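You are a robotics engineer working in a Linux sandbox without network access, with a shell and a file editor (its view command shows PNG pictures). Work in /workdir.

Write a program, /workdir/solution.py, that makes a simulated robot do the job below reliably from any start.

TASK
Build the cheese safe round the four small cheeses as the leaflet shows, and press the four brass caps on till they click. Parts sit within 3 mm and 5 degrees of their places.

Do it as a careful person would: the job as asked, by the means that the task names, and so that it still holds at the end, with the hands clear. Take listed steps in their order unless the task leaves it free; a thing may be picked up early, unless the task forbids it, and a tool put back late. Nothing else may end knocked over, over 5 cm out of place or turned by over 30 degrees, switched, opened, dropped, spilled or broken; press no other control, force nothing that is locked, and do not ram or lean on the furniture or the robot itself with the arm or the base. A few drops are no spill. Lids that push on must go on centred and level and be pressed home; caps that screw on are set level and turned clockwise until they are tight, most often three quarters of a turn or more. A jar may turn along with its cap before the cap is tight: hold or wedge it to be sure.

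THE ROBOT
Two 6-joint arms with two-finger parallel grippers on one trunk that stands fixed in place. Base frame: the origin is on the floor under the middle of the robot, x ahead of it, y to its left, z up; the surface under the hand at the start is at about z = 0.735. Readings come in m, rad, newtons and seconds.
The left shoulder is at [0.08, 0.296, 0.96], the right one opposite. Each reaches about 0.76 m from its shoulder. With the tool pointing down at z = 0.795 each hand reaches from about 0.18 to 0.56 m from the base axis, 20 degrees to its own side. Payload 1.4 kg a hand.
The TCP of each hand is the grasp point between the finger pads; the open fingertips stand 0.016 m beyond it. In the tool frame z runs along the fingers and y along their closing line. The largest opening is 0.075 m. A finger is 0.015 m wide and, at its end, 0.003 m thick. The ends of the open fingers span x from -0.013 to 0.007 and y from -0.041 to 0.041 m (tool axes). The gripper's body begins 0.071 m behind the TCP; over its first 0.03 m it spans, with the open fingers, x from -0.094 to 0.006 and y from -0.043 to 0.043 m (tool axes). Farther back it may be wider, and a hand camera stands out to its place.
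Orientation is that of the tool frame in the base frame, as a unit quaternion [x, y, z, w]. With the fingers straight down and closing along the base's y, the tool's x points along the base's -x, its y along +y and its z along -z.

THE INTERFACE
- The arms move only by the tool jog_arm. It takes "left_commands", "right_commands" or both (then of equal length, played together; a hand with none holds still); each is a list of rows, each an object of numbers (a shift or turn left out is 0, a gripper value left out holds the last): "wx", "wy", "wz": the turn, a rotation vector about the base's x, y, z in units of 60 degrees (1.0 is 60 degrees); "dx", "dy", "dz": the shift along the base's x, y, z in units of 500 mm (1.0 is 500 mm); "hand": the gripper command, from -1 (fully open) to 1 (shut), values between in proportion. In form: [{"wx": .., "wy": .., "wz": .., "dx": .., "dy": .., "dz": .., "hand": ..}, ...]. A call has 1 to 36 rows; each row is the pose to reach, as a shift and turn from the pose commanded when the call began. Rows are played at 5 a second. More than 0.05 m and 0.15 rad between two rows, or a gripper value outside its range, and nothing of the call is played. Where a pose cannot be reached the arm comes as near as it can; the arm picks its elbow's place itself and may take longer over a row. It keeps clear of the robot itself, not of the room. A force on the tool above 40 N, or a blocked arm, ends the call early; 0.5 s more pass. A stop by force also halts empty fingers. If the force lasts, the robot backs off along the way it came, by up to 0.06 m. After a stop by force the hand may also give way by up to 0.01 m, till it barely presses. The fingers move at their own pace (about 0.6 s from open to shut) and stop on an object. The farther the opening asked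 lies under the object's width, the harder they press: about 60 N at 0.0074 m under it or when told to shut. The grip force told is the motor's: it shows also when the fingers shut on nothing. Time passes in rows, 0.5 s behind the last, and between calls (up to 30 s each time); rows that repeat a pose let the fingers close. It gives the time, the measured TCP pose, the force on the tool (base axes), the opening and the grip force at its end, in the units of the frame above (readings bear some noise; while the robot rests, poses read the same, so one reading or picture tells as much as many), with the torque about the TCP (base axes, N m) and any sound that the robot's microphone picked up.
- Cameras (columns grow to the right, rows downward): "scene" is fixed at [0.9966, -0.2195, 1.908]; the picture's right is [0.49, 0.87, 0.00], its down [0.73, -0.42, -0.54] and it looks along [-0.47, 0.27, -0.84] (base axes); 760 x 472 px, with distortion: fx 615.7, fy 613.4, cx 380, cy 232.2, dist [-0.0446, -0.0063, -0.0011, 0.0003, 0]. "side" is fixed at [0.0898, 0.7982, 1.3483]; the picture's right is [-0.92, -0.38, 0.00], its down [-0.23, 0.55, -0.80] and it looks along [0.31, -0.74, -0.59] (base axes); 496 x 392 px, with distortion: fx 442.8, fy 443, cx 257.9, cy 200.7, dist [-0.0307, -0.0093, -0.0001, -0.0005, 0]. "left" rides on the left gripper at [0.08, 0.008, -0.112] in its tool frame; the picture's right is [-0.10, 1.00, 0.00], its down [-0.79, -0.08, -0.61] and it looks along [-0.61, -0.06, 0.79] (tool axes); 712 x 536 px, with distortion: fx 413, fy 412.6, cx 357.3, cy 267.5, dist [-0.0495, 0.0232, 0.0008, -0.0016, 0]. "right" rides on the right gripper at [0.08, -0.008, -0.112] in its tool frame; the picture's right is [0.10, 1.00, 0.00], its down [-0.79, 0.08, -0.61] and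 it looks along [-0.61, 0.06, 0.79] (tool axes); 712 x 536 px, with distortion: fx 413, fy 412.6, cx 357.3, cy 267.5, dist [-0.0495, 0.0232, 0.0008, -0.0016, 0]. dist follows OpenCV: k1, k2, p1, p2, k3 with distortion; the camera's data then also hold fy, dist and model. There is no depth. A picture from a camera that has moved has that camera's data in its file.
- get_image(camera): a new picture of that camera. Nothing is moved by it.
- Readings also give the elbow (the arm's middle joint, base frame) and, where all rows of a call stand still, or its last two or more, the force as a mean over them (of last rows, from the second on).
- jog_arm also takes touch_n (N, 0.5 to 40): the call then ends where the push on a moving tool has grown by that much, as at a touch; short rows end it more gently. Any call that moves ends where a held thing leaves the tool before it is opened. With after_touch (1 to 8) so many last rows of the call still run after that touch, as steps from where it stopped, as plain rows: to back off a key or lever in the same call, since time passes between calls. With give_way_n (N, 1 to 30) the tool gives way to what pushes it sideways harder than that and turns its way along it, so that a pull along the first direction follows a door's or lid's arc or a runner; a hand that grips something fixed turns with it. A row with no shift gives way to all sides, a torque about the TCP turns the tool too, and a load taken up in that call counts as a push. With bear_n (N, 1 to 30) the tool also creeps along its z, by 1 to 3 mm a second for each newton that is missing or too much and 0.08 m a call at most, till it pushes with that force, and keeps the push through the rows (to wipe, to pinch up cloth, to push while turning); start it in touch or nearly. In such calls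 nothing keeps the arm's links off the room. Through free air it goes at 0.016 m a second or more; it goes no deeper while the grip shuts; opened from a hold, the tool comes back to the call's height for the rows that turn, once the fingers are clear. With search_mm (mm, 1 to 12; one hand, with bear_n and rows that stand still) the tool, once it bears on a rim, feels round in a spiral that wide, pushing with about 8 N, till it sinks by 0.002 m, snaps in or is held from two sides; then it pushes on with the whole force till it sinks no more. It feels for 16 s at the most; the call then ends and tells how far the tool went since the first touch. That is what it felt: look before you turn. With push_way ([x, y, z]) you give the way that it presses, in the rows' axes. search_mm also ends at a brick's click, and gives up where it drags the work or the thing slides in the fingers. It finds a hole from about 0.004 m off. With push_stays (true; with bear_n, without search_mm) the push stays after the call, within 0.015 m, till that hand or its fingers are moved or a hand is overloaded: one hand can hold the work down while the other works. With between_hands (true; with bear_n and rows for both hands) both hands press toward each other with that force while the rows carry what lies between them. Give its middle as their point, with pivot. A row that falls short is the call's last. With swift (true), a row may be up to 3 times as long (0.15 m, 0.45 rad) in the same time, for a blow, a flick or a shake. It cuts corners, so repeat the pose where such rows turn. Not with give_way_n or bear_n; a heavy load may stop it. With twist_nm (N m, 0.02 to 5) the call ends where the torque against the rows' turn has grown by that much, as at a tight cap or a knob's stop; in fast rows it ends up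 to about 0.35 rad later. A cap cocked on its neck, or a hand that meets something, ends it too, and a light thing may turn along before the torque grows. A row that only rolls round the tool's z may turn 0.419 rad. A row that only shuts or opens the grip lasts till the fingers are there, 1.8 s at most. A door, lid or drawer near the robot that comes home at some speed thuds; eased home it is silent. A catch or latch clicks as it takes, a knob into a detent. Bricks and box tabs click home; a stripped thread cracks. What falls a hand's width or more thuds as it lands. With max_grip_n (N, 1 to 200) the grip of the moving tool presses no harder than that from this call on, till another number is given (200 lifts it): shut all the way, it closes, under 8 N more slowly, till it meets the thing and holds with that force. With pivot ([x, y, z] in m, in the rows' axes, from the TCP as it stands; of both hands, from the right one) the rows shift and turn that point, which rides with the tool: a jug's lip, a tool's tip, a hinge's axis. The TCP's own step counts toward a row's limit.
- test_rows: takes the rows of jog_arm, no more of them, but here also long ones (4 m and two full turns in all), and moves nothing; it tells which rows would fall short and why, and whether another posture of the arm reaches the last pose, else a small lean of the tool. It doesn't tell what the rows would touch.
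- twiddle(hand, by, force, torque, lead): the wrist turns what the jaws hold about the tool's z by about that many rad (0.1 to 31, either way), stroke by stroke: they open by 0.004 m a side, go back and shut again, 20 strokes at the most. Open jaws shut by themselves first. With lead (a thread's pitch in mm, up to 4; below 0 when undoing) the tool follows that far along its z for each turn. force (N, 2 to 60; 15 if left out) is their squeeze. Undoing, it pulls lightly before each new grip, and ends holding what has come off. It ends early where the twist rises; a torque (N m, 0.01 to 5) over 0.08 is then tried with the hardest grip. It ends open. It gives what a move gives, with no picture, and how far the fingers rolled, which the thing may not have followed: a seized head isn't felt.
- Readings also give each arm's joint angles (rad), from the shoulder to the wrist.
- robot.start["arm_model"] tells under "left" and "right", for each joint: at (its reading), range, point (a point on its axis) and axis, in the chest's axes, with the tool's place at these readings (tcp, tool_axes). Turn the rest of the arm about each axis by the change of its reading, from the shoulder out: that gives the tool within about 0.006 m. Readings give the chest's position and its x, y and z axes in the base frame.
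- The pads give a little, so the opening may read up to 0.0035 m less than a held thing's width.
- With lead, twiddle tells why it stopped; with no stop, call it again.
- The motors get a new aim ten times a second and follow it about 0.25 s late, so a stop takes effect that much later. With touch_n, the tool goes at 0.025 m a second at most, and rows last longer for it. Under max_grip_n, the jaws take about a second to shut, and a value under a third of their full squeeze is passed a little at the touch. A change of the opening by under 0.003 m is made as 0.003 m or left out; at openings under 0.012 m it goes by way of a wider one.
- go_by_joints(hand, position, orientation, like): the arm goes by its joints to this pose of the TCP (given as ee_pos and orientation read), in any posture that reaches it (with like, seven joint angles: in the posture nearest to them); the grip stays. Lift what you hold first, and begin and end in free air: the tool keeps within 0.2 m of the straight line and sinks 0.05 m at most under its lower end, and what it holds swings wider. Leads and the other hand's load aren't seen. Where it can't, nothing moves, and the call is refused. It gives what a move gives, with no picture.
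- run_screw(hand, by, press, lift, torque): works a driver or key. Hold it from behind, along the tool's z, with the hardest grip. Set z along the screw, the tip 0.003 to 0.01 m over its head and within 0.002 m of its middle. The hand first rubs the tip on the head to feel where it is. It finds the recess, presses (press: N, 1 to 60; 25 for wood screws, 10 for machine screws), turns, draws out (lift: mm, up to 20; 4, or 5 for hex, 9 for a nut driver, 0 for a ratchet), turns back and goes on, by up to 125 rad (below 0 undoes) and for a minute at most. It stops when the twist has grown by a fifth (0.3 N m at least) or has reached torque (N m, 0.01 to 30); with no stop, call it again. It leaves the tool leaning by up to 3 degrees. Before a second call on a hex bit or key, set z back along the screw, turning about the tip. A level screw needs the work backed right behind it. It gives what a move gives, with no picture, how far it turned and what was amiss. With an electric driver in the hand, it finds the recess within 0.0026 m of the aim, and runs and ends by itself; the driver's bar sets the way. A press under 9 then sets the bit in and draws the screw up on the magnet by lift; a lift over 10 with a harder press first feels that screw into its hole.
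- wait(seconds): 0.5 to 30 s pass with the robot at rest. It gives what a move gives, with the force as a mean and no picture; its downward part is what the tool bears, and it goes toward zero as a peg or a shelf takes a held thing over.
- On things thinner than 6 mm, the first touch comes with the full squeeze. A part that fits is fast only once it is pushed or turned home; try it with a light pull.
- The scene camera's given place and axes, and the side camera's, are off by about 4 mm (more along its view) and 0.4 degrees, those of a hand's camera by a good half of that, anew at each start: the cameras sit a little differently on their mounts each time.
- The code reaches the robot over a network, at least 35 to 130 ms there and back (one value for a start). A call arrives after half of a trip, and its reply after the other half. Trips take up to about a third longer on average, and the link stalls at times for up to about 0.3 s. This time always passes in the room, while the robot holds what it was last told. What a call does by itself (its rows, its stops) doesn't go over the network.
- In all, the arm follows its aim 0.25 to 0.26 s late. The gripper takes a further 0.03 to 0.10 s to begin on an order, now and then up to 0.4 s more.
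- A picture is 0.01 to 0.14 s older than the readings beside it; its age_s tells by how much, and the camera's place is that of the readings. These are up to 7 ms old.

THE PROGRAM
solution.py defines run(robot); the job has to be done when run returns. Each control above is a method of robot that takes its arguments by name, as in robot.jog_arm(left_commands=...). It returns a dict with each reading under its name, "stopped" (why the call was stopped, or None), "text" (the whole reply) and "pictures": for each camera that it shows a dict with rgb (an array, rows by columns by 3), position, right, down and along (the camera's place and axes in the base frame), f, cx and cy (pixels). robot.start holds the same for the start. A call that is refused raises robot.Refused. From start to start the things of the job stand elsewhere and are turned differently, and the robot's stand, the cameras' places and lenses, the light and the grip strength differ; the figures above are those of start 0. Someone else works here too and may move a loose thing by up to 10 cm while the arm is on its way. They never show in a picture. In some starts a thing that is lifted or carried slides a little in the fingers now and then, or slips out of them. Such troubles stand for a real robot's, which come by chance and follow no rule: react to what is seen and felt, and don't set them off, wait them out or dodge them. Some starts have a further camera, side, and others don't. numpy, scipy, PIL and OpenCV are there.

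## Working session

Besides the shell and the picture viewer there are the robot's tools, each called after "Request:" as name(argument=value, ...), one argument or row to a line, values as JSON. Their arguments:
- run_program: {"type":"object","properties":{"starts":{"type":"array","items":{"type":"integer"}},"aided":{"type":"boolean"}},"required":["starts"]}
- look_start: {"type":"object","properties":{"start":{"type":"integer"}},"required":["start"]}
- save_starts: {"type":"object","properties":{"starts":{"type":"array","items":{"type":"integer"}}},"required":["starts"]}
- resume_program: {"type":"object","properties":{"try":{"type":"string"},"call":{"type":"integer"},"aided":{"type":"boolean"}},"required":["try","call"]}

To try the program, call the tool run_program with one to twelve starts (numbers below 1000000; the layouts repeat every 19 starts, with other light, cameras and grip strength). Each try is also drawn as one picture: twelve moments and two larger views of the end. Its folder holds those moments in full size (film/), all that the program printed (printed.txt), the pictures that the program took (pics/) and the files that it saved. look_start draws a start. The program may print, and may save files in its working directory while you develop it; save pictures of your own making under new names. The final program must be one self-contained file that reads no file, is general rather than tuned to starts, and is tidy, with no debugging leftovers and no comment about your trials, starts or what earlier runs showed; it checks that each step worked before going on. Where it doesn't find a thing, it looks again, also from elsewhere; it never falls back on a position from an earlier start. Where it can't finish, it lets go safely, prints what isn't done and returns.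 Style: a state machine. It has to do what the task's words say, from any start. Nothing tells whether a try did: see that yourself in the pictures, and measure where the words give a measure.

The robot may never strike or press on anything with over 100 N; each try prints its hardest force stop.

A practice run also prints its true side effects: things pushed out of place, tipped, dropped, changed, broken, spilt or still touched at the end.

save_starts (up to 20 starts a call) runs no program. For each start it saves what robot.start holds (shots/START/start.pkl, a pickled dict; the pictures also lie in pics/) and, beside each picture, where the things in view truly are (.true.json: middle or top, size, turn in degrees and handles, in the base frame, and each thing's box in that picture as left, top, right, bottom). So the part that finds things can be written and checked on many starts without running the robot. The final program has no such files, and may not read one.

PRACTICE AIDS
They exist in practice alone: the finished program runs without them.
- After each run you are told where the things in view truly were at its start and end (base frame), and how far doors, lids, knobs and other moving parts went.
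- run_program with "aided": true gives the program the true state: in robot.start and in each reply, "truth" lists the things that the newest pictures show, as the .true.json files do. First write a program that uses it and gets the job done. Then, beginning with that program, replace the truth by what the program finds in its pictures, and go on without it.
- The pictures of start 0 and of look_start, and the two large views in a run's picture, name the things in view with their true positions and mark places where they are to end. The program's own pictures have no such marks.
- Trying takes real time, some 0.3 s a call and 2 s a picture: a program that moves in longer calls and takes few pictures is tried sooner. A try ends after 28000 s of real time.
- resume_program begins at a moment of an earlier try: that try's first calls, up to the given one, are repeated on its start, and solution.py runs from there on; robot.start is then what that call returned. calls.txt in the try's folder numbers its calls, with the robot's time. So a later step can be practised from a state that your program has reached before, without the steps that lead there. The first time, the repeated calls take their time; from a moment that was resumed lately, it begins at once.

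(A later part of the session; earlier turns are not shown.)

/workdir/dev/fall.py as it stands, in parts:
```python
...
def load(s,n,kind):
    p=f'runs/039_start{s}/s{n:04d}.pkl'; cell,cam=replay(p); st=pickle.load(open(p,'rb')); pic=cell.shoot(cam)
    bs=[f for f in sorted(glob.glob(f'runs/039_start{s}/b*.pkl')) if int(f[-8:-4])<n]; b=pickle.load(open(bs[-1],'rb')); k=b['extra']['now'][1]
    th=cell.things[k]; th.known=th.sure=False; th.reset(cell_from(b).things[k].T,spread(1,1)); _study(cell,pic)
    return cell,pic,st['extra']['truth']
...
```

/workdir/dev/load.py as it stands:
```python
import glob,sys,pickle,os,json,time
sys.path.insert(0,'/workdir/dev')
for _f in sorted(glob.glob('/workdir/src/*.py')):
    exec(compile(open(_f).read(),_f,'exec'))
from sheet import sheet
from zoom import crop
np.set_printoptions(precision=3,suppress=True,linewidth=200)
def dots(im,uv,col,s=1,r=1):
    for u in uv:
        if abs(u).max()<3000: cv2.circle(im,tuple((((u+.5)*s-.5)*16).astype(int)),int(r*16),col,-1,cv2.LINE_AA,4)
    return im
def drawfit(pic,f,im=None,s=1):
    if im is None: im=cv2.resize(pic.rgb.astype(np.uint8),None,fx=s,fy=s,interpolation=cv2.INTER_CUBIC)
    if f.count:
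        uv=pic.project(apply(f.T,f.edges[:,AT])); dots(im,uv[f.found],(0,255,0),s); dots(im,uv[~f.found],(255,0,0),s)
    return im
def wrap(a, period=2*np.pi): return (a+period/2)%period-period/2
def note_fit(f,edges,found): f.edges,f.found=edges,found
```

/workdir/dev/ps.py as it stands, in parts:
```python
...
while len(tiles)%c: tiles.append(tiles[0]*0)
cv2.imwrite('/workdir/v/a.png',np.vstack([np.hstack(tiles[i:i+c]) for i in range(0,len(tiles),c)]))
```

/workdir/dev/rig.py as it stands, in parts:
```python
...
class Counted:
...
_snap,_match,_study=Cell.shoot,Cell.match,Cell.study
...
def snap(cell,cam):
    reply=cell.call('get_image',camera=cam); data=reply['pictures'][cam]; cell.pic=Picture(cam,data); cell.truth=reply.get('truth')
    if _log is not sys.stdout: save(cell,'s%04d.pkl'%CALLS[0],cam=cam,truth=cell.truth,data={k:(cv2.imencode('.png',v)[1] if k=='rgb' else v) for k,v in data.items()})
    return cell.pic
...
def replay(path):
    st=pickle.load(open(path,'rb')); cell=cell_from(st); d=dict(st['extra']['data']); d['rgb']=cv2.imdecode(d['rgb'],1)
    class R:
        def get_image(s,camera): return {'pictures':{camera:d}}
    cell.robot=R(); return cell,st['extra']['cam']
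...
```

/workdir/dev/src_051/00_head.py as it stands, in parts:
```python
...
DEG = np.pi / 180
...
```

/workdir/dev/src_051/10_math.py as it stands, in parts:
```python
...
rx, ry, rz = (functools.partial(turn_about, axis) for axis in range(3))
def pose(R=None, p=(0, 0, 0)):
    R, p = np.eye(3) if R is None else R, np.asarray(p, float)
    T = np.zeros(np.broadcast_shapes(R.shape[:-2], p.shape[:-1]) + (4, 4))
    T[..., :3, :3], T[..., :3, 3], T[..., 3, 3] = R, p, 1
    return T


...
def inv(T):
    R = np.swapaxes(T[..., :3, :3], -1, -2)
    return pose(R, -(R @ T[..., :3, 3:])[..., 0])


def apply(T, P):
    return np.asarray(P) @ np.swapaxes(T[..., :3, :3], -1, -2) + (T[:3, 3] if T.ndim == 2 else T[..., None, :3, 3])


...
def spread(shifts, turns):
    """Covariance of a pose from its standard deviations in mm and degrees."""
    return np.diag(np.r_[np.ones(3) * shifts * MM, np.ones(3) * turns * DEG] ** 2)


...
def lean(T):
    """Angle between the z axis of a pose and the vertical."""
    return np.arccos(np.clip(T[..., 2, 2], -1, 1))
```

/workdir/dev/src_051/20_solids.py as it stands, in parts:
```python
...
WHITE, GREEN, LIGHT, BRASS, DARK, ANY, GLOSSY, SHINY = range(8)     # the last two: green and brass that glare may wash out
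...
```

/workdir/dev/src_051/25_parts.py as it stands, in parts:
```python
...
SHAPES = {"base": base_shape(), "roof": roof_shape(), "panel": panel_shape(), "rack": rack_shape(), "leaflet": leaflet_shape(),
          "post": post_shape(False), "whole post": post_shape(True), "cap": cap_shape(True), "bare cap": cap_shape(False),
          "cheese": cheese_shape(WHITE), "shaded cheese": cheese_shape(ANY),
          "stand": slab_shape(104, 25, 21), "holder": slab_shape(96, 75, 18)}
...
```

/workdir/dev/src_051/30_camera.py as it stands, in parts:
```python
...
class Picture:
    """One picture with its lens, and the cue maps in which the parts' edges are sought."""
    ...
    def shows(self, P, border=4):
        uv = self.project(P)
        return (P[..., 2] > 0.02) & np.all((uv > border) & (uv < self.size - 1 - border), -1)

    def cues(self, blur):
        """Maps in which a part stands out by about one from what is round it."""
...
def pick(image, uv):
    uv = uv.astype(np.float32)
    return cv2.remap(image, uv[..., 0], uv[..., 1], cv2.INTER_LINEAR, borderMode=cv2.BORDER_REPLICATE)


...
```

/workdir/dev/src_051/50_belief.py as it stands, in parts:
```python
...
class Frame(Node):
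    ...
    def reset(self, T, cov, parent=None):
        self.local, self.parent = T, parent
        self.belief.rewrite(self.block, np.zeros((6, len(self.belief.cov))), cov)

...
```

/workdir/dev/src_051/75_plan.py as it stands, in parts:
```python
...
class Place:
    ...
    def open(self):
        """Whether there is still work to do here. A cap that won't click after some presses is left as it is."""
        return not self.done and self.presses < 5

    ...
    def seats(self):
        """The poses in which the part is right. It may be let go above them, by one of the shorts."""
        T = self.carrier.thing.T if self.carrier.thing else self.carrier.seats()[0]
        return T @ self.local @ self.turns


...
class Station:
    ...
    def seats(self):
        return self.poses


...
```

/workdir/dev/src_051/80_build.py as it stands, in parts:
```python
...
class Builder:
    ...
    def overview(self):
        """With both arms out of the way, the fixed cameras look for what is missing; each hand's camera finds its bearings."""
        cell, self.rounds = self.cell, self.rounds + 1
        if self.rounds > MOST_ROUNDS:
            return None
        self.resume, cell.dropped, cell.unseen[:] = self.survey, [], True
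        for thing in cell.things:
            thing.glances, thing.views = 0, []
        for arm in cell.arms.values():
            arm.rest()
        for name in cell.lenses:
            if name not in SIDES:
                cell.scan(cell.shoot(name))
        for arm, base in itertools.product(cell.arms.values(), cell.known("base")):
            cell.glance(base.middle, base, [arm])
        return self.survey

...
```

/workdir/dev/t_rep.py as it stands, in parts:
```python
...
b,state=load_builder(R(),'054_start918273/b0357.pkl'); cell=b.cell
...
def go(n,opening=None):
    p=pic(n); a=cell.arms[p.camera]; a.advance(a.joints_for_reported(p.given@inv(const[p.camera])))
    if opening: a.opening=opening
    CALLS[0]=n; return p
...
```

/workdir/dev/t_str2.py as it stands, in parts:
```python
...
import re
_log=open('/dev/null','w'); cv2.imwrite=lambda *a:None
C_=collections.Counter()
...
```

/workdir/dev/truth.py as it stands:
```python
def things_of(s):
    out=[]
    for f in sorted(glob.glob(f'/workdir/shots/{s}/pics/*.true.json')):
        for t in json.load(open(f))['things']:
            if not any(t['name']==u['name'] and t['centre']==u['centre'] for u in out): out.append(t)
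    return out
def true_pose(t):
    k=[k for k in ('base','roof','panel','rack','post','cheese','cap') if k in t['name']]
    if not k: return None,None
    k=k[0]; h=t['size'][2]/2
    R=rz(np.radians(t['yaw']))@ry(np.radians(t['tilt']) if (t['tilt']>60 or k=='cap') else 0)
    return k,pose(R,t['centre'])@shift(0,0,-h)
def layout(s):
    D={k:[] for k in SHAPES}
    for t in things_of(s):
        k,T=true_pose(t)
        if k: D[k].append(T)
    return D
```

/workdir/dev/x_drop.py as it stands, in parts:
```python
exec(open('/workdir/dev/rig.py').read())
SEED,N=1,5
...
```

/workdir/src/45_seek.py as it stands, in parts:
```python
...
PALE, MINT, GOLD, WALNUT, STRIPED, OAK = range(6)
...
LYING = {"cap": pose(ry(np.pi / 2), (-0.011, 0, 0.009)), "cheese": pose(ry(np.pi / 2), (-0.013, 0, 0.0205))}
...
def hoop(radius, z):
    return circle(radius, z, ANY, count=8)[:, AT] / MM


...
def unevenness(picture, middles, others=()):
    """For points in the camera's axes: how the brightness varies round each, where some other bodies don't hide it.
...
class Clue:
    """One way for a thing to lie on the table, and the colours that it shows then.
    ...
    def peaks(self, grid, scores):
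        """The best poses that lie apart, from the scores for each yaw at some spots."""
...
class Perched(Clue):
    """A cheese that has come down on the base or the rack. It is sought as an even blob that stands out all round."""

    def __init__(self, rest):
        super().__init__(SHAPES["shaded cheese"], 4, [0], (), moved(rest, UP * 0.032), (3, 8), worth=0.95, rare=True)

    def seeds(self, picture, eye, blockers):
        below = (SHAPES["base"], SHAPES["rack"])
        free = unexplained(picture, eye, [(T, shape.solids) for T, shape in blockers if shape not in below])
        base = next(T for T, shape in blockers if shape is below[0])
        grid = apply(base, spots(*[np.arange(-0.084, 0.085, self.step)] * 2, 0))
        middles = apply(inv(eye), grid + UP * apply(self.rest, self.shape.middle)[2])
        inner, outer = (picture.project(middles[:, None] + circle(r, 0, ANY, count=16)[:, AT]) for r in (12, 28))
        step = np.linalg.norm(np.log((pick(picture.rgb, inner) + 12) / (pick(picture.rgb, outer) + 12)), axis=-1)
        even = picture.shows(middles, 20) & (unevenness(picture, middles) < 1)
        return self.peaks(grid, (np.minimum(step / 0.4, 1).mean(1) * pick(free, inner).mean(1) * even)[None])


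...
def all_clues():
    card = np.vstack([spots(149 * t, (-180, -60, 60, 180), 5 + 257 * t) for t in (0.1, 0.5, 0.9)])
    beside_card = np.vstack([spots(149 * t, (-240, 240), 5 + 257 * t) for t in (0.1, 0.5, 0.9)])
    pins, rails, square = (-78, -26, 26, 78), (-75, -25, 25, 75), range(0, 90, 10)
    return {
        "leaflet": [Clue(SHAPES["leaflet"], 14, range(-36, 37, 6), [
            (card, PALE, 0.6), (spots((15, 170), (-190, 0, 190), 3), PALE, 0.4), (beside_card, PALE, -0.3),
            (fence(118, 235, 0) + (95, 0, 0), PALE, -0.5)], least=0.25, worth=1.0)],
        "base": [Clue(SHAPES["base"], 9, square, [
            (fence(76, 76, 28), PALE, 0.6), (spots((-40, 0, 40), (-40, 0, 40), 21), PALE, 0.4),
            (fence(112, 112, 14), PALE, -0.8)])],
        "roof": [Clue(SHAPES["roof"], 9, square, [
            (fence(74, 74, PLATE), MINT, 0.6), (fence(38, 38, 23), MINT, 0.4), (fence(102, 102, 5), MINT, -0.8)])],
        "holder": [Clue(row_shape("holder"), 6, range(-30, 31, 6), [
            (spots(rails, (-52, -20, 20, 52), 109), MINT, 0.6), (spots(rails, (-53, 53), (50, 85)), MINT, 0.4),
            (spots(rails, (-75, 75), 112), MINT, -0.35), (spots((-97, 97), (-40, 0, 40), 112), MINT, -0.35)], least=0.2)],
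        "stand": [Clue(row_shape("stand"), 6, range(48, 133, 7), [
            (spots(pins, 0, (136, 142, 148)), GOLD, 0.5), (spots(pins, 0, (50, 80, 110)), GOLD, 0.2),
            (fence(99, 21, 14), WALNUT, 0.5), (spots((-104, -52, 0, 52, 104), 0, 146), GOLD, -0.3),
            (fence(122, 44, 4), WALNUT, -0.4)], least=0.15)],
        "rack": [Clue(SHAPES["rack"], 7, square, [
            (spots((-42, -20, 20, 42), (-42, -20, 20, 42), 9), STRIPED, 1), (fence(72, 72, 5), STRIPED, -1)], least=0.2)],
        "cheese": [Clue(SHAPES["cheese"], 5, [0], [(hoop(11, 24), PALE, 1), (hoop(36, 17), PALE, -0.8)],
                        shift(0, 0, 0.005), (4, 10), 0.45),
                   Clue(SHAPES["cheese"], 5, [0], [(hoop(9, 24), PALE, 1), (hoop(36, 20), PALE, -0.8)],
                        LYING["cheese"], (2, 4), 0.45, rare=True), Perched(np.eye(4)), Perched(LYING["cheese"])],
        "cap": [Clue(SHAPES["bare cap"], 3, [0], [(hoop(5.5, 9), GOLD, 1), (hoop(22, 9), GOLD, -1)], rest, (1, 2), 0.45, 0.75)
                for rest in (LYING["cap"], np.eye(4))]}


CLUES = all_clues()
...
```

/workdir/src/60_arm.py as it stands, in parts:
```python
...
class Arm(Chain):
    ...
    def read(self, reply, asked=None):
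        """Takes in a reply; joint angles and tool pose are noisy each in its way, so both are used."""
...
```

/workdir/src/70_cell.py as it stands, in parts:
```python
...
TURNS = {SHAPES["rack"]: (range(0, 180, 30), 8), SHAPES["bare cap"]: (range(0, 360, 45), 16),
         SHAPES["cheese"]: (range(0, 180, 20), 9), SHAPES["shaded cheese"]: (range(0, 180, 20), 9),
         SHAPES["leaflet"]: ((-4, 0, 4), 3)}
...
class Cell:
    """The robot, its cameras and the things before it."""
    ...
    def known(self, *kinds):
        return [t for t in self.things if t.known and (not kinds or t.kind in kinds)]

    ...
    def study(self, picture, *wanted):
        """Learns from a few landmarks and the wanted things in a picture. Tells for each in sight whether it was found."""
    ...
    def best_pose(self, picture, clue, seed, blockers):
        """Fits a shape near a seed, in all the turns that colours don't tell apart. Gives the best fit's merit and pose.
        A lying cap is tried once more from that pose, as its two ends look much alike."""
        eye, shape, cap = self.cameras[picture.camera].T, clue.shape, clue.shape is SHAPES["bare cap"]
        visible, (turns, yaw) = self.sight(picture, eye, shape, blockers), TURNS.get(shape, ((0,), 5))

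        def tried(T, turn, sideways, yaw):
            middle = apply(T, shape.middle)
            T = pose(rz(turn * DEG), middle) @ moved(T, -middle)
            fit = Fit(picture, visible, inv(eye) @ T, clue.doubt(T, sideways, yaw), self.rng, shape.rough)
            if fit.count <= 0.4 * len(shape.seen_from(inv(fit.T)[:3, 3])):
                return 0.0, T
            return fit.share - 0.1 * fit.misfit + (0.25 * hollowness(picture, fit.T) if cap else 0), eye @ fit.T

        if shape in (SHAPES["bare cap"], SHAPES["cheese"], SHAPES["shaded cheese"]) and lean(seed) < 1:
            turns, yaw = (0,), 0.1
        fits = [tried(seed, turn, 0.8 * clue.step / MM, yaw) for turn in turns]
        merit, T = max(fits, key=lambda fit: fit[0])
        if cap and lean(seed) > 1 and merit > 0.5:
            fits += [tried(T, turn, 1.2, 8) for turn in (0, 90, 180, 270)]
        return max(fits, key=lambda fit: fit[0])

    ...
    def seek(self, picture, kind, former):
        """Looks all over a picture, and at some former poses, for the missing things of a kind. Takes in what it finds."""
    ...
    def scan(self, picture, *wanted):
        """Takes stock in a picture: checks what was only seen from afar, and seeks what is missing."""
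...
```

Request:
resume_program(
  try="054_start918273",
  call=199,
  aided=true,
)

```text
start 918273: the program ran to its end; ended at 738 s after 166 calls; force stops 0; side effects: none; picture: runs/058_start918273/film.png
truly, at the start (base frame, m): marble base middle [0.482, 0.047, 0.749], turned -90.0 degrees; grooved post middle [0.613, 0.35, 0.815], turned -93.0 degrees; grooved post middle [0.611, 0.298, 0.815], turned -93.0 degrees; grooved post middle [0.608, 0.246, 0.815], turned -93.0 degrees; grooved post middle [0.606, 0.194, 0.815], turned -93.0 degrees; slatted rack middle [0.571, -0.136, 0.759], turned -90.0 degrees; small round cheese middle [0.353, 0.105, 0.756], turned -151.0 degrees; small round cheese middle [0.44, 0.175, 0.748], turned -174.0 degrees; small round cheese middle [0.305, 0.174, 0.756], turned 83.0 degrees; small round cheese middle [0.33, -0.058, 0.756], turned 120.0 degrees; mesh panel middle [0.333, 0.287, 0.794], turned -90.0 degrees; mesh panel middle [0.383, 0.287, 0.794], turned -90.0 degrees; mesh panel middle [0.433, 0.287, 0.794], turned -90.0 degrees; mesh panel middle [0.483, 0.287, 0.794], turned -90.0 degrees; green roof middle [0.408, -0.308, 0.759], turned 89.0 degrees; brass acorn cap middle [0.36, -0.129, 0.744], turned 23.0 degrees
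truly, at the end (base frame, m): marble base middle [0.482, 0.047, 0.749], turned -90.0 degrees; grooved post middle [0.613, 0.35, 0.815], turned -93.0 degrees; grooved post middle [0.611, 0.298, 0.815], turned -93.0 degrees; grooved post middle [0.608, 0.246, 0.815], turned -93.0 degrees; grooved post middle [0.606, 0.194, 0.815], turned -93.0 degrees; slatted rack middle [0.482, 0.047, 0.781], turned -89.0 degrees; small round cheese middle [0.402, 0.194, 0.756], turned -141.0 degrees; small round cheese middle [0.452, 0.017, 0.78], turned -120.0 degrees; small round cheese middle [0.511, 0.078, 0.78], turned -124.0 degrees; small round cheese middle [0.512, 0.017, 0.78], turned 135.0 degrees; mesh panel middle [0.333, 0.287, 0.794], turned -90.0 degrees; mesh panel middle [0.383, 0.287, 0.794], turned -90.0 degrees; mesh panel middle [0.433, 0.287, 0.794], turned -90.0 degrees; mesh panel middle [0.483, 0.287, 0.794], turned -90.0 degrees; green roof middle [0.408, -0.308, 0.759], turned 89.0 degrees; brass acorn cap middle [0.36, -0.129, 0.744], turned 23.0 degrees
drop 0 [-22.65 -25.17   0.  ] [([0.452, 0.075, 0.78], 0), ([0.371, 0.031, 0.756], 109), ([0.511, 0.078, 0.78], 0), ([0.512, 0.017, 0.78], 0)]
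  -> 2 44 calls [([0.452, 0.075, 0.78], 0), ([0.452, 0.017, 0.78], 180), ([0.511, 0.078, 0.78], 0), ([0.512, 0.017, 0.78], 0)]
drop 1 [-16.06 -10.48   0.  ] [([0.437, 0.063, 0.784], 0), ([0.452, 0.017, 0.78], 180), ([0.511, 0.078, 0.78], 0), ([0.512, 0.017, 0.78], 0)]
T 268 the cheese sits askew
  -> 2 38 calls [([0.451, 0.076, 0.78], 0), ([0.452, 0.017, 0.78], 180), ([0.511, 0.078, 0.78], 0), ([0.512, 0.017, 0.78], 0)]
drop 2 [-16.82  26.09   0.  ] [([0.402, 0.194, 0.756], 45), ([0.452, 0.017, 0.78], 180), ([0.511, 0.078, 0.78], 0), ([0.512, 0.017, 0.78], 0)]
  -> 1 55 calls [([0.402, 0.194, 0.756], 45), ([0.452, 0.017, 0.78], 180), ([0.511, 0.078, 0.78], 0), ([0.512, 0.017, 0.78], 0)]
```

```bash
cd /workdir; cp dev/final_051.py solution.py; d=$(ls -d runs/058*); grep "== \|TROUBLE\|move \|DROP\|found\|again" $d/log.txt | cut -c1-110 | tr '\n' ';'
```

```text
[203] DROP 0;[203] == recover;[203] == survey;[205]   found cheese [0.4  0.08 0.79] 1.22;[205] == survey;[207]   again cheese [0.4  0.08 0.79];[207]   found cheese [0.5  0.12 0.79] 1.19;[207] == survey;[209]   again cheese [0.5  0.12 0.79];[209]   found cheese [0.37 0.03 0.75] 1.36;[209] == survey;[211]   again cheese [0.37 0.03 0.75];[211]   found cheese [0.37 0.03 0.75] 1.18;[211] == survey;[211] == choose;[211] move cheese right 2.0 [0.38 0.02 0.75] Place tilt 22 57 [0.45 0.01 0.77] [-9.23  0.   18.99] 0.0;[211] == reach;[216] == grasp;[224] == reconsider;[224] == carry;[233] == lower;[237] == press_home;[241] == release;[243] == inspect;[245] == choose;[261] DROP 1;[261] == recover;[262] == inspect;[268] TROUBLE the cheese sits askew;[268] == recover;[269] == choose;[269] move cheese left 0.9 [0.44 0.06 0.77] Place tilt 21 19 [0.45 0.07 0.77] [ 0.  0. 24.] 0.0;[269] == reach;[272] == grasp;[279] == reconsider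;[279] == carry;[285] == lower;[289] == press_home;[293] == release;[295] == inspect;[297] == choose;[311] DROP 2;[311] == recover;[312] == inspect;[318] == survey;[320]   found cheese [0.45 0.11 0.78] 1.15;[320] == survey;[322]   again cheese [0.44 0.11 0.78];[322]   found cheese [0.42 0.02 0.79] 1.18;[322] == survey;[324]   again cheese [0.42 0.02 0.79];[324]   found cheese [0.42 0.11 0.79] 1.2;[324] == survey;[326]   again cheese [0.42 0.11 0.79];[326]   found cheese [0.4  0.19 0.76] 1.3;[326] == survey;[328]   again cheese [0.4  0.19 0.76];[328]   found cheese [0.49 0.12 0.79] 1.16;[328] == survey;[330]   again cheese [0.49 0.12 0.79];[330]   found cheese [0.49 0.12 0.79] 1.17;[330] == survey;[332]   again cheese [0.49 0.12 0.79];[332]   found cheese [0.4  0.19 0.75] 1.21;[332] == survey;[334]   again cheese [0.4  0.19 0.75];[334]   found cheese [0.4  0.19 0.75] 1.18;[334] == survey;[334] == choose;[334] move cheese left 0.8 [0.4  0.2  0.75] Place tilt 21 12 [0.45 0.07 0.77] [ 0.  0. 24.] 0.0;[334] == reach;[338]   again cheese [0.4  0.19 0.76];[338]   found cheese [0.49 0.13 0.79] 1.26;[338] == survey;[340]   again cheese [0.49 0.13 0.79];[340]   found cheese [0.4  0.19 0.76] 1.24;[340] == survey;[340] == choose;[340] == overview;[348] == survey;[348] == choose;[348] == overview;[356] == survey;[356] == choose;[356] == overview;[364] == survey;[364] == choose;[364] == overview;[364] == end;
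```

```bash
cd /workdir; cat > /tmp/v.py <<'EOF'
exec(open('/workdir/dev/rig.py').read())
_log=open('/dev/null','w'); W=cv2.imwrite; cv2.imwrite=lambda *a:None
tiles=[]
for n in map(int,sys.argv[2:]):
    cell,cam=replay(glob.glob('runs/%s*/s%04d.pkl'%(sys.argv[1],n))[0]); p=Picture(cam,cell.robot.get_image(cam)['pictures'][cam])
    cell.scan(p); im=cv2.resize(p.rgb.astype(np.uint8),None,fx=1.5,fy=1.5,interpolation=cv2.INTER_CUBIC)
    for t in cell.known('cheese'):
        if t.astray: f=_match(cell,p,t); drawfit(p,f,im,1.5); print(n,t.middle,lean(t.T)/DEG,f.share,f.count,f.misfit)
    im=cv2.resize(im[:640],(590,354),interpolation=cv2.INTER_AREA); cv2.putText(im,str(n),(5,20),0,.7,(255,255,0),2); tiles.append(im)
while len(tiles)%3: tiles.append(tiles[0]*0)
W('/workdir/v/a.png',np.vstack([np.hstack(tiles[i:i+3]) for i in range(0,len(tiles),3)])[:,:,::-1])
EOF
python3 /tmp/v.py 058 205 207 209 320 322 324 326 328 330 332 338 340
```

```text
205 [0.48 0.11 0.79] 82.74727262170143 0.7261303152655655 41 0.5092565497828154
207 [0.44 0.12 0.79] 89.98908466866479 0.7250617910319762 58 0.5443515859294197
209 [0.37 0.03 0.75] 85.37394907094438 0.8538514886021296 34 0.3357586347619683
320 [0.45 0.11 0.79] 69.72740363570975 0.7057065781937286 41 0.4241636799390261
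322 [0.4  0.19 0.76] 105.35145661190748 0.7314961292782435 58 0.4175466224394821
324 [0.42 0.11 0.79] 70.63299050365907 0.8464214706445949 41 0.4149441565945779
326 [0.4  0.19 0.76] 93.05154085339515 0.7824846672883708 27 0.4191539625882836
328 [0.49 0.12 0.79] 80.75432449868087 0.5984687554158705 42 0.5639181411553109
330 [0.49 0.12 0.79] 80.30707969653506 0.6651525176153344 41 0.5440697799328817
332 [0.4  0.19 0.75] 40.84027492888755 0.9552772719472327 31 0.3000871850696172
338 [0.4  0.19 0.76] 31.882597594893774 0.5041198453582849 58 0.6307098549500794
340 [0.4  0.19 0.76] 96.44655393745059 0.8218170119689799 58 0.36371772948229797
```

View /workdir/v/a.png

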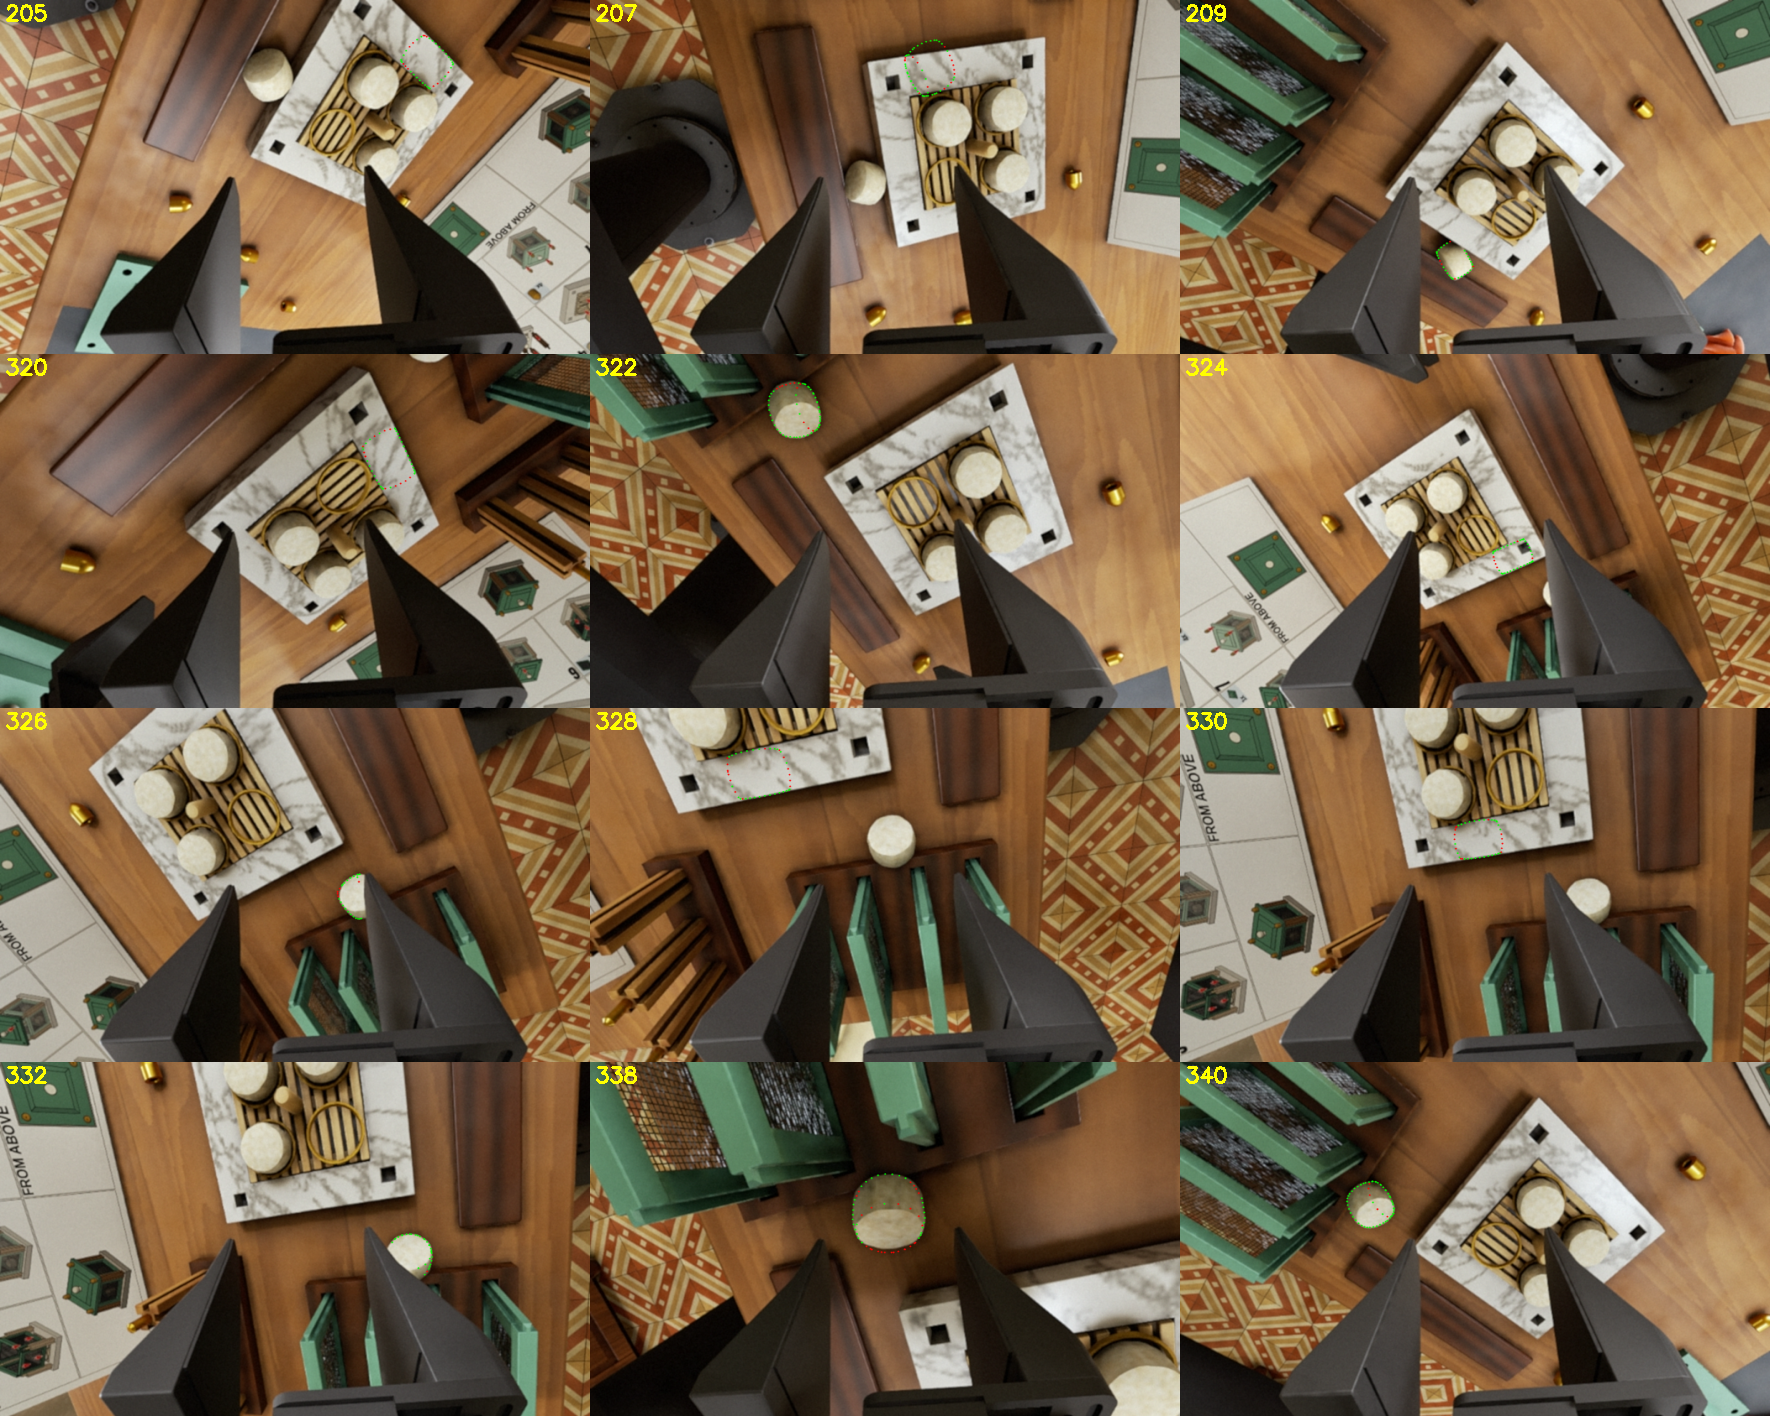

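```bash
cd /workdir; cat > /tmp/e3.py <<'EOF'
import sys; sys.path.insert(0,'/workdir/dev'); from ed import *
sub('45_seek.py',('''It is sought as an even blob that stands out all round."""''','''It is sought as an even blob that stands out all round,
    and is yellower than the marble."""'''),
('''        even = picture.shows(middles, 20) & (unevenness(picture, middles) < 1)
        return self.peaks(grid, (np.minimum(step / 0.4, 1).mean(1) * pick(free, inner).mean(1) * even)[None])''',
'''        yellow = np.percentile(pick(picture.cues(0)[BRASS], inner), 20, axis=1)
        even = picture.shows(middles, 20) & (unevenness(picture, middles) < 1) & pick(free, inner).all(1)
        cream = even & (yellow > yellow[even].min(initial=9) + 0.25)
        return self.peaks(grid, (np.minimum(step / 0.4, 1).mean(1) * cream)[None])'''),
('''                   Clue(SHAPES["cheese"], 5, [0], [(hoop(9, 24), PALE, 1), (hoop(36, 20), PALE, -0.8)],
                        LYING["cheese"], (2, 4), 0.45, rare=True), Perched(np.eye(4)), Perched(LYING["cheese"])],''',
'''                   *(Clue(SHAPES["cheese"], 5, [0], [(hoop(9, 24), PALE, 1), (hoop(36, 20), PALE, -0.8)],
                          rest, (2, 8), 0.45, rare=True) for rest in (LYING["cheese"], leaning)),
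                   Perched(np.eye(4)), Perched(LYING["cheese"])],'''),
('''    pins, rails, square =''','''    leaning = pose(ry(np.pi / 4), (-0.009, 0, 0.013))
    pins, rails, square ='''))
sub('70_cell.py',('''         SHAPES["cheese"]: (range(0, 180, 20), 9), SHAPES["shaded cheese"]: (range(0, 180, 20), 9),''','''         SHAPES["cheese"]: (range(0, 360, 24), 10), SHAPES["shaded cheese"]: (range(0, 180, 20), 9),'''),
('''SHAPES["shaded cheese"]) and lean(seed) < 1:''','''SHAPES["shaded cheese"]) and lean(seed) < 0.5:'''))
EOF
python3 /tmp/e3.py
cat > dev/t_astray.py <<'EOF'
exec(open('/workdir/dev/rig.py').read())
_log=open('/dev/null','w'); W=cv2.imwrite; cv2.imwrite=lambda *a:None
tiles=[]; B=Cell.best_pose; cand=[]
def bp(cell,picture,clue,seed,blockers):
    m,T=B(cell,picture,clue,seed,blockers); cand.append((m,CLUES['cheese'].index(clue),T)); return m,T
Cell.best_pose=bp
for a in sys.argv[1:]:
    if '_' in a or a.endswith('*'): run=a; continue
    n=int(a); f=glob.glob('runs/%s*/s%04d.pkl'%(run,n))[0]
    cell,cam=replay(f); p=Picture(cam,cell.robot.get_image(cam)['pictures'][cam]); tr=pickle.load(open(f,'rb'))['extra']['truth'] or []
    t=next(t for t in cell.things if t.kind=='cheese' and (t.astray or not t.home and not t.hand)); t.known=t.sure=False; t.astray=True; cell.dropped=[]
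    cell.study(p); cand.clear(); t0=time.process_time(); cell.seek(p,'cheese',[]); dt=time.process_time()-t0
    im=cv2.resize(p.rgb.astype(np.uint8),None,fx=1.5,fy=1.5,interpolation=cv2.INTER_CUBIC); s='none'
    if t.known:
        f=_match(cell,p,t); drawfit(p,f,im,1.5); u=min((u for u in tr if 'cheese' in u['name']),key=lambda u:np.linalg.norm(u['centre']-t.middle),default=None)
        s='lean %.0f'%(lean(t.T)/DEG)+(' true %s err %.0f'%(u['tilt'],np.linalg.norm(u['centre']-t.middle)*1e3) if u else '')
    print(n,'%.1fs'%dt,s,' | ',' '.join('c%d %.2f(%.0f)'%(k,m,lean(T)/DEG) for m,k,T in sorted(cand,key=lambda c:-c[0])[:4]))
    im=cv2.resize(im[:640],(590,354),interpolation=cv2.INTER_AREA); cv2.putText(im,str(n),(5,20),0,.7,(255,255,0),2); tiles.append(im)
while len(tiles)%3: tiles.append(tiles[0]*0)
W('/workdir/v/a.png',np.vstack([np.hstack(tiles[i:i+3]) for i in range(0,len(tiles),3)])[:,:,::-1])
EOF
python3 dev/t_astray.py 058_ 205 207 209 211 216 263 264 266 268 272 320 322 324 326 328 330 332 334 338 340
```

```text
205 2.9s lean 108 true 109 err 4  |  c1 0.76(104) c2 0.68(48) c0 0.64(14) c1 0.53(82)
207 2.6s lean 103 true 109 err 5  |  c1 0.81(85) c0 0.75(5) c1 0.75(103) c1 0.74(93)
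209 2.2s lean 85 true 109 err 5  |  c1 0.88(85) c2 0.79(62) c2 0.70(50) c1 0.64(112)
211 2.2s lean 76 true 109 err 5  |  c1 0.85(84) c1 0.84(107) c2 0.80(71) c1 0.78(79)
216 1.9s lean 73 true 109 err 4  |  c2 0.92(73) c1 0.87(88) c1 0.54(103) c2 0.51(52)
263 1.0s lean 2 true 0 err 3  |  c3 0.91(2) c3 0.90(2) c4 0.83(90) c4 0.69(82)
264 0.4s none  |  c2 0.23(36) c0 0.07(10) c1 0.03(90)
266 0.9s lean 81 true 0 err 7  |  c4 0.69(82) c4 0.59(73) c4 0.44(78) c3 0.40(1)
268 1.1s lean 4 true 0 err 5  |  c3 0.83(3) c4 0.79(85) c4 0.76(78) c4 0.74(101)
272 2.4s lean 3 true 0 err 3  |  c3 0.93(2) c4 0.72(96) c4 0.62(91) c4 0.62(74)
320 1.4s lean 100 true 0 err 60  |  c4 0.59(93) c3 0.54(9) c1 0.50(85) c4 0.40(77)
322 2.6s lean 42 true 45 err 2  |  c2 0.94(42) c2 0.94(42) c1 0.81(111) c1 0.75(120)
324 0.6s none  |  c4 0.50(95) c4 0.47(67) c4 0.46(117) c4 0.45(103)
326 1.4s lean 44 true 45 err 3  |  c2 0.95(43) c1 0.74(93) c0 0.70(15) c4 0.53(123)
328 2.4s lean 42 true 45 err 4  |  c2 0.96(42) c2 0.96(42) c2 0.95(42) c1 0.75(115)
330 1.2s lean 45 true 45 err 4  |  c2 0.95(44) c2 0.94(44) c0 0.77(21) c1 0.70(103)
332 1.2s lean 46 true 45 err 4  |  c2 0.98(46) c2 0.98(45) c0 0.72(20) c0 0.72(20)
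334 2.1s lean 42 true 45 err 4  |  c2 0.96(42) c2 0.96(42) c2 0.96(42) c0 0.78(19)
338 0.9s lean 43 true 45 err 2  |  c2 0.84(44) c1 0.74(71) c0 0.66(4)
340 1.9s lean 43 true 45 err 2  |  c2 0.93(43) c2 0.91(43) c1 0.79(84) c1 0.75(105)
```

```bash
cd /workdir; cat > /tmp/e4.py <<'EOF'
import sys; sys.path.insert(0,'/workdir/dev'); from ed import *
sub('45_seek.py',('worth=0.95, rare=True','worth=1.18, rare=True'))
sub('80_build.py',('''            thing.glances, thing.views = 0, []
''','''            thing.glances, thing.views = 0, []
            thing.sure = thing.sure and not (thing.astray and thing.kind in LYING)
'''))
EOF
python3 /tmp/e4.py
sed -n 1,12p dev/t_rep.py | sed 's/b0357/b0189/' > dev/t_rep3.py; cat >> dev/t_rep3.py <<'EOF'
_log=open('/dev/null','w'); W=cv2.imwrite; cv2.imwrite=lambda *a:None
tiles=[]; rack=cell.known('rack')[0]; base=cell.known('base')[0]
p=go(210); cell.study(p,base); eye=cell.cameras['left'].T
if _match(cell,p,rack).share<.6: rack.local=rack.local@pose(rz(np.pi/2)); print('turned',_match(cell,p,rack).share)
S=[pl.seats()[0] for pl in b.steps[1]]; u=[unevenness(p,apply(inv(eye)@s,(0,0,.013)))[0] for s in S]; print(u)
order=np.argsort(np.where(np.isfinite(u),u,0)); C=[t for t in cell.things if t.kind=='cheese']
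for t,k in zip(C,order): t.reset(inv(rack.T)@S[k],spread(1,1),rack); t.home=True; t.shape=SHAPES['shaded cheese']
t=C[3]; t.home=False
for n in (210,213,215,221,233,247):
    p=go(n,0.0495 if n!=215 else 0.03); cell.study(p,base); t.known=t.sure=True; t.reset(inv(rack.T)@S[order[3]],spread(np.array([1.5,1.5,1.5]),2),rack); t.shape=SHAPES['shaded cheese']
    in_ring=cell.study(p,t).get(t); t.known=t.sure=False; t.astray=True; cell.dropped=[]; cell.seek(p,'cheese',[])
    im=cv2.resize(p.rgb.astype(np.uint8),None,fx=1.5,fy=1.5,interpolation=cv2.INTER_CUBIC)
    if t.known: drawfit(p,_match(cell,p,t),im,1.5)
    print(n,'taken for in the ring:',in_ring,'| found',t.known and (t.middle*1e3,round(lean(t.T)/DEG)))
    im=cv2.resize(im[:640],(590,354),interpolation=cv2.INTER_AREA); cv2.putText(im,str(n),(5,20),0,.7,(255,255,0),2); tiles.append(im)
W('/workdir/v/a.png',np.vstack([np.hstack(tiles[i:i+3]) for i in range(0,len(tiles),3)])[:,:,::-1])
EOF
python3 dev/t_rep3.py
```

```text
turned 0.23541512825169966
[np.float32(3.7890253), np.float32(0.12210274), np.float32(inf), np.float32(0.15836716)]
210 taken for in the ring: False | found (array([424.43,  80.51, 783.67]), 97)
213 taken for in the ring: False | found False
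215 taken for in the ring: False | found (array([463.57, -10.71, 792.51]), 81)
221 taken for in the ring: False | found (array([475.47,  -8.42, 780.49]), 11)
233 taken for in the ring: False | found False
247 taken for in the ring: False | found (array([ 480.42, -136.62,  754.02]), 93)
```

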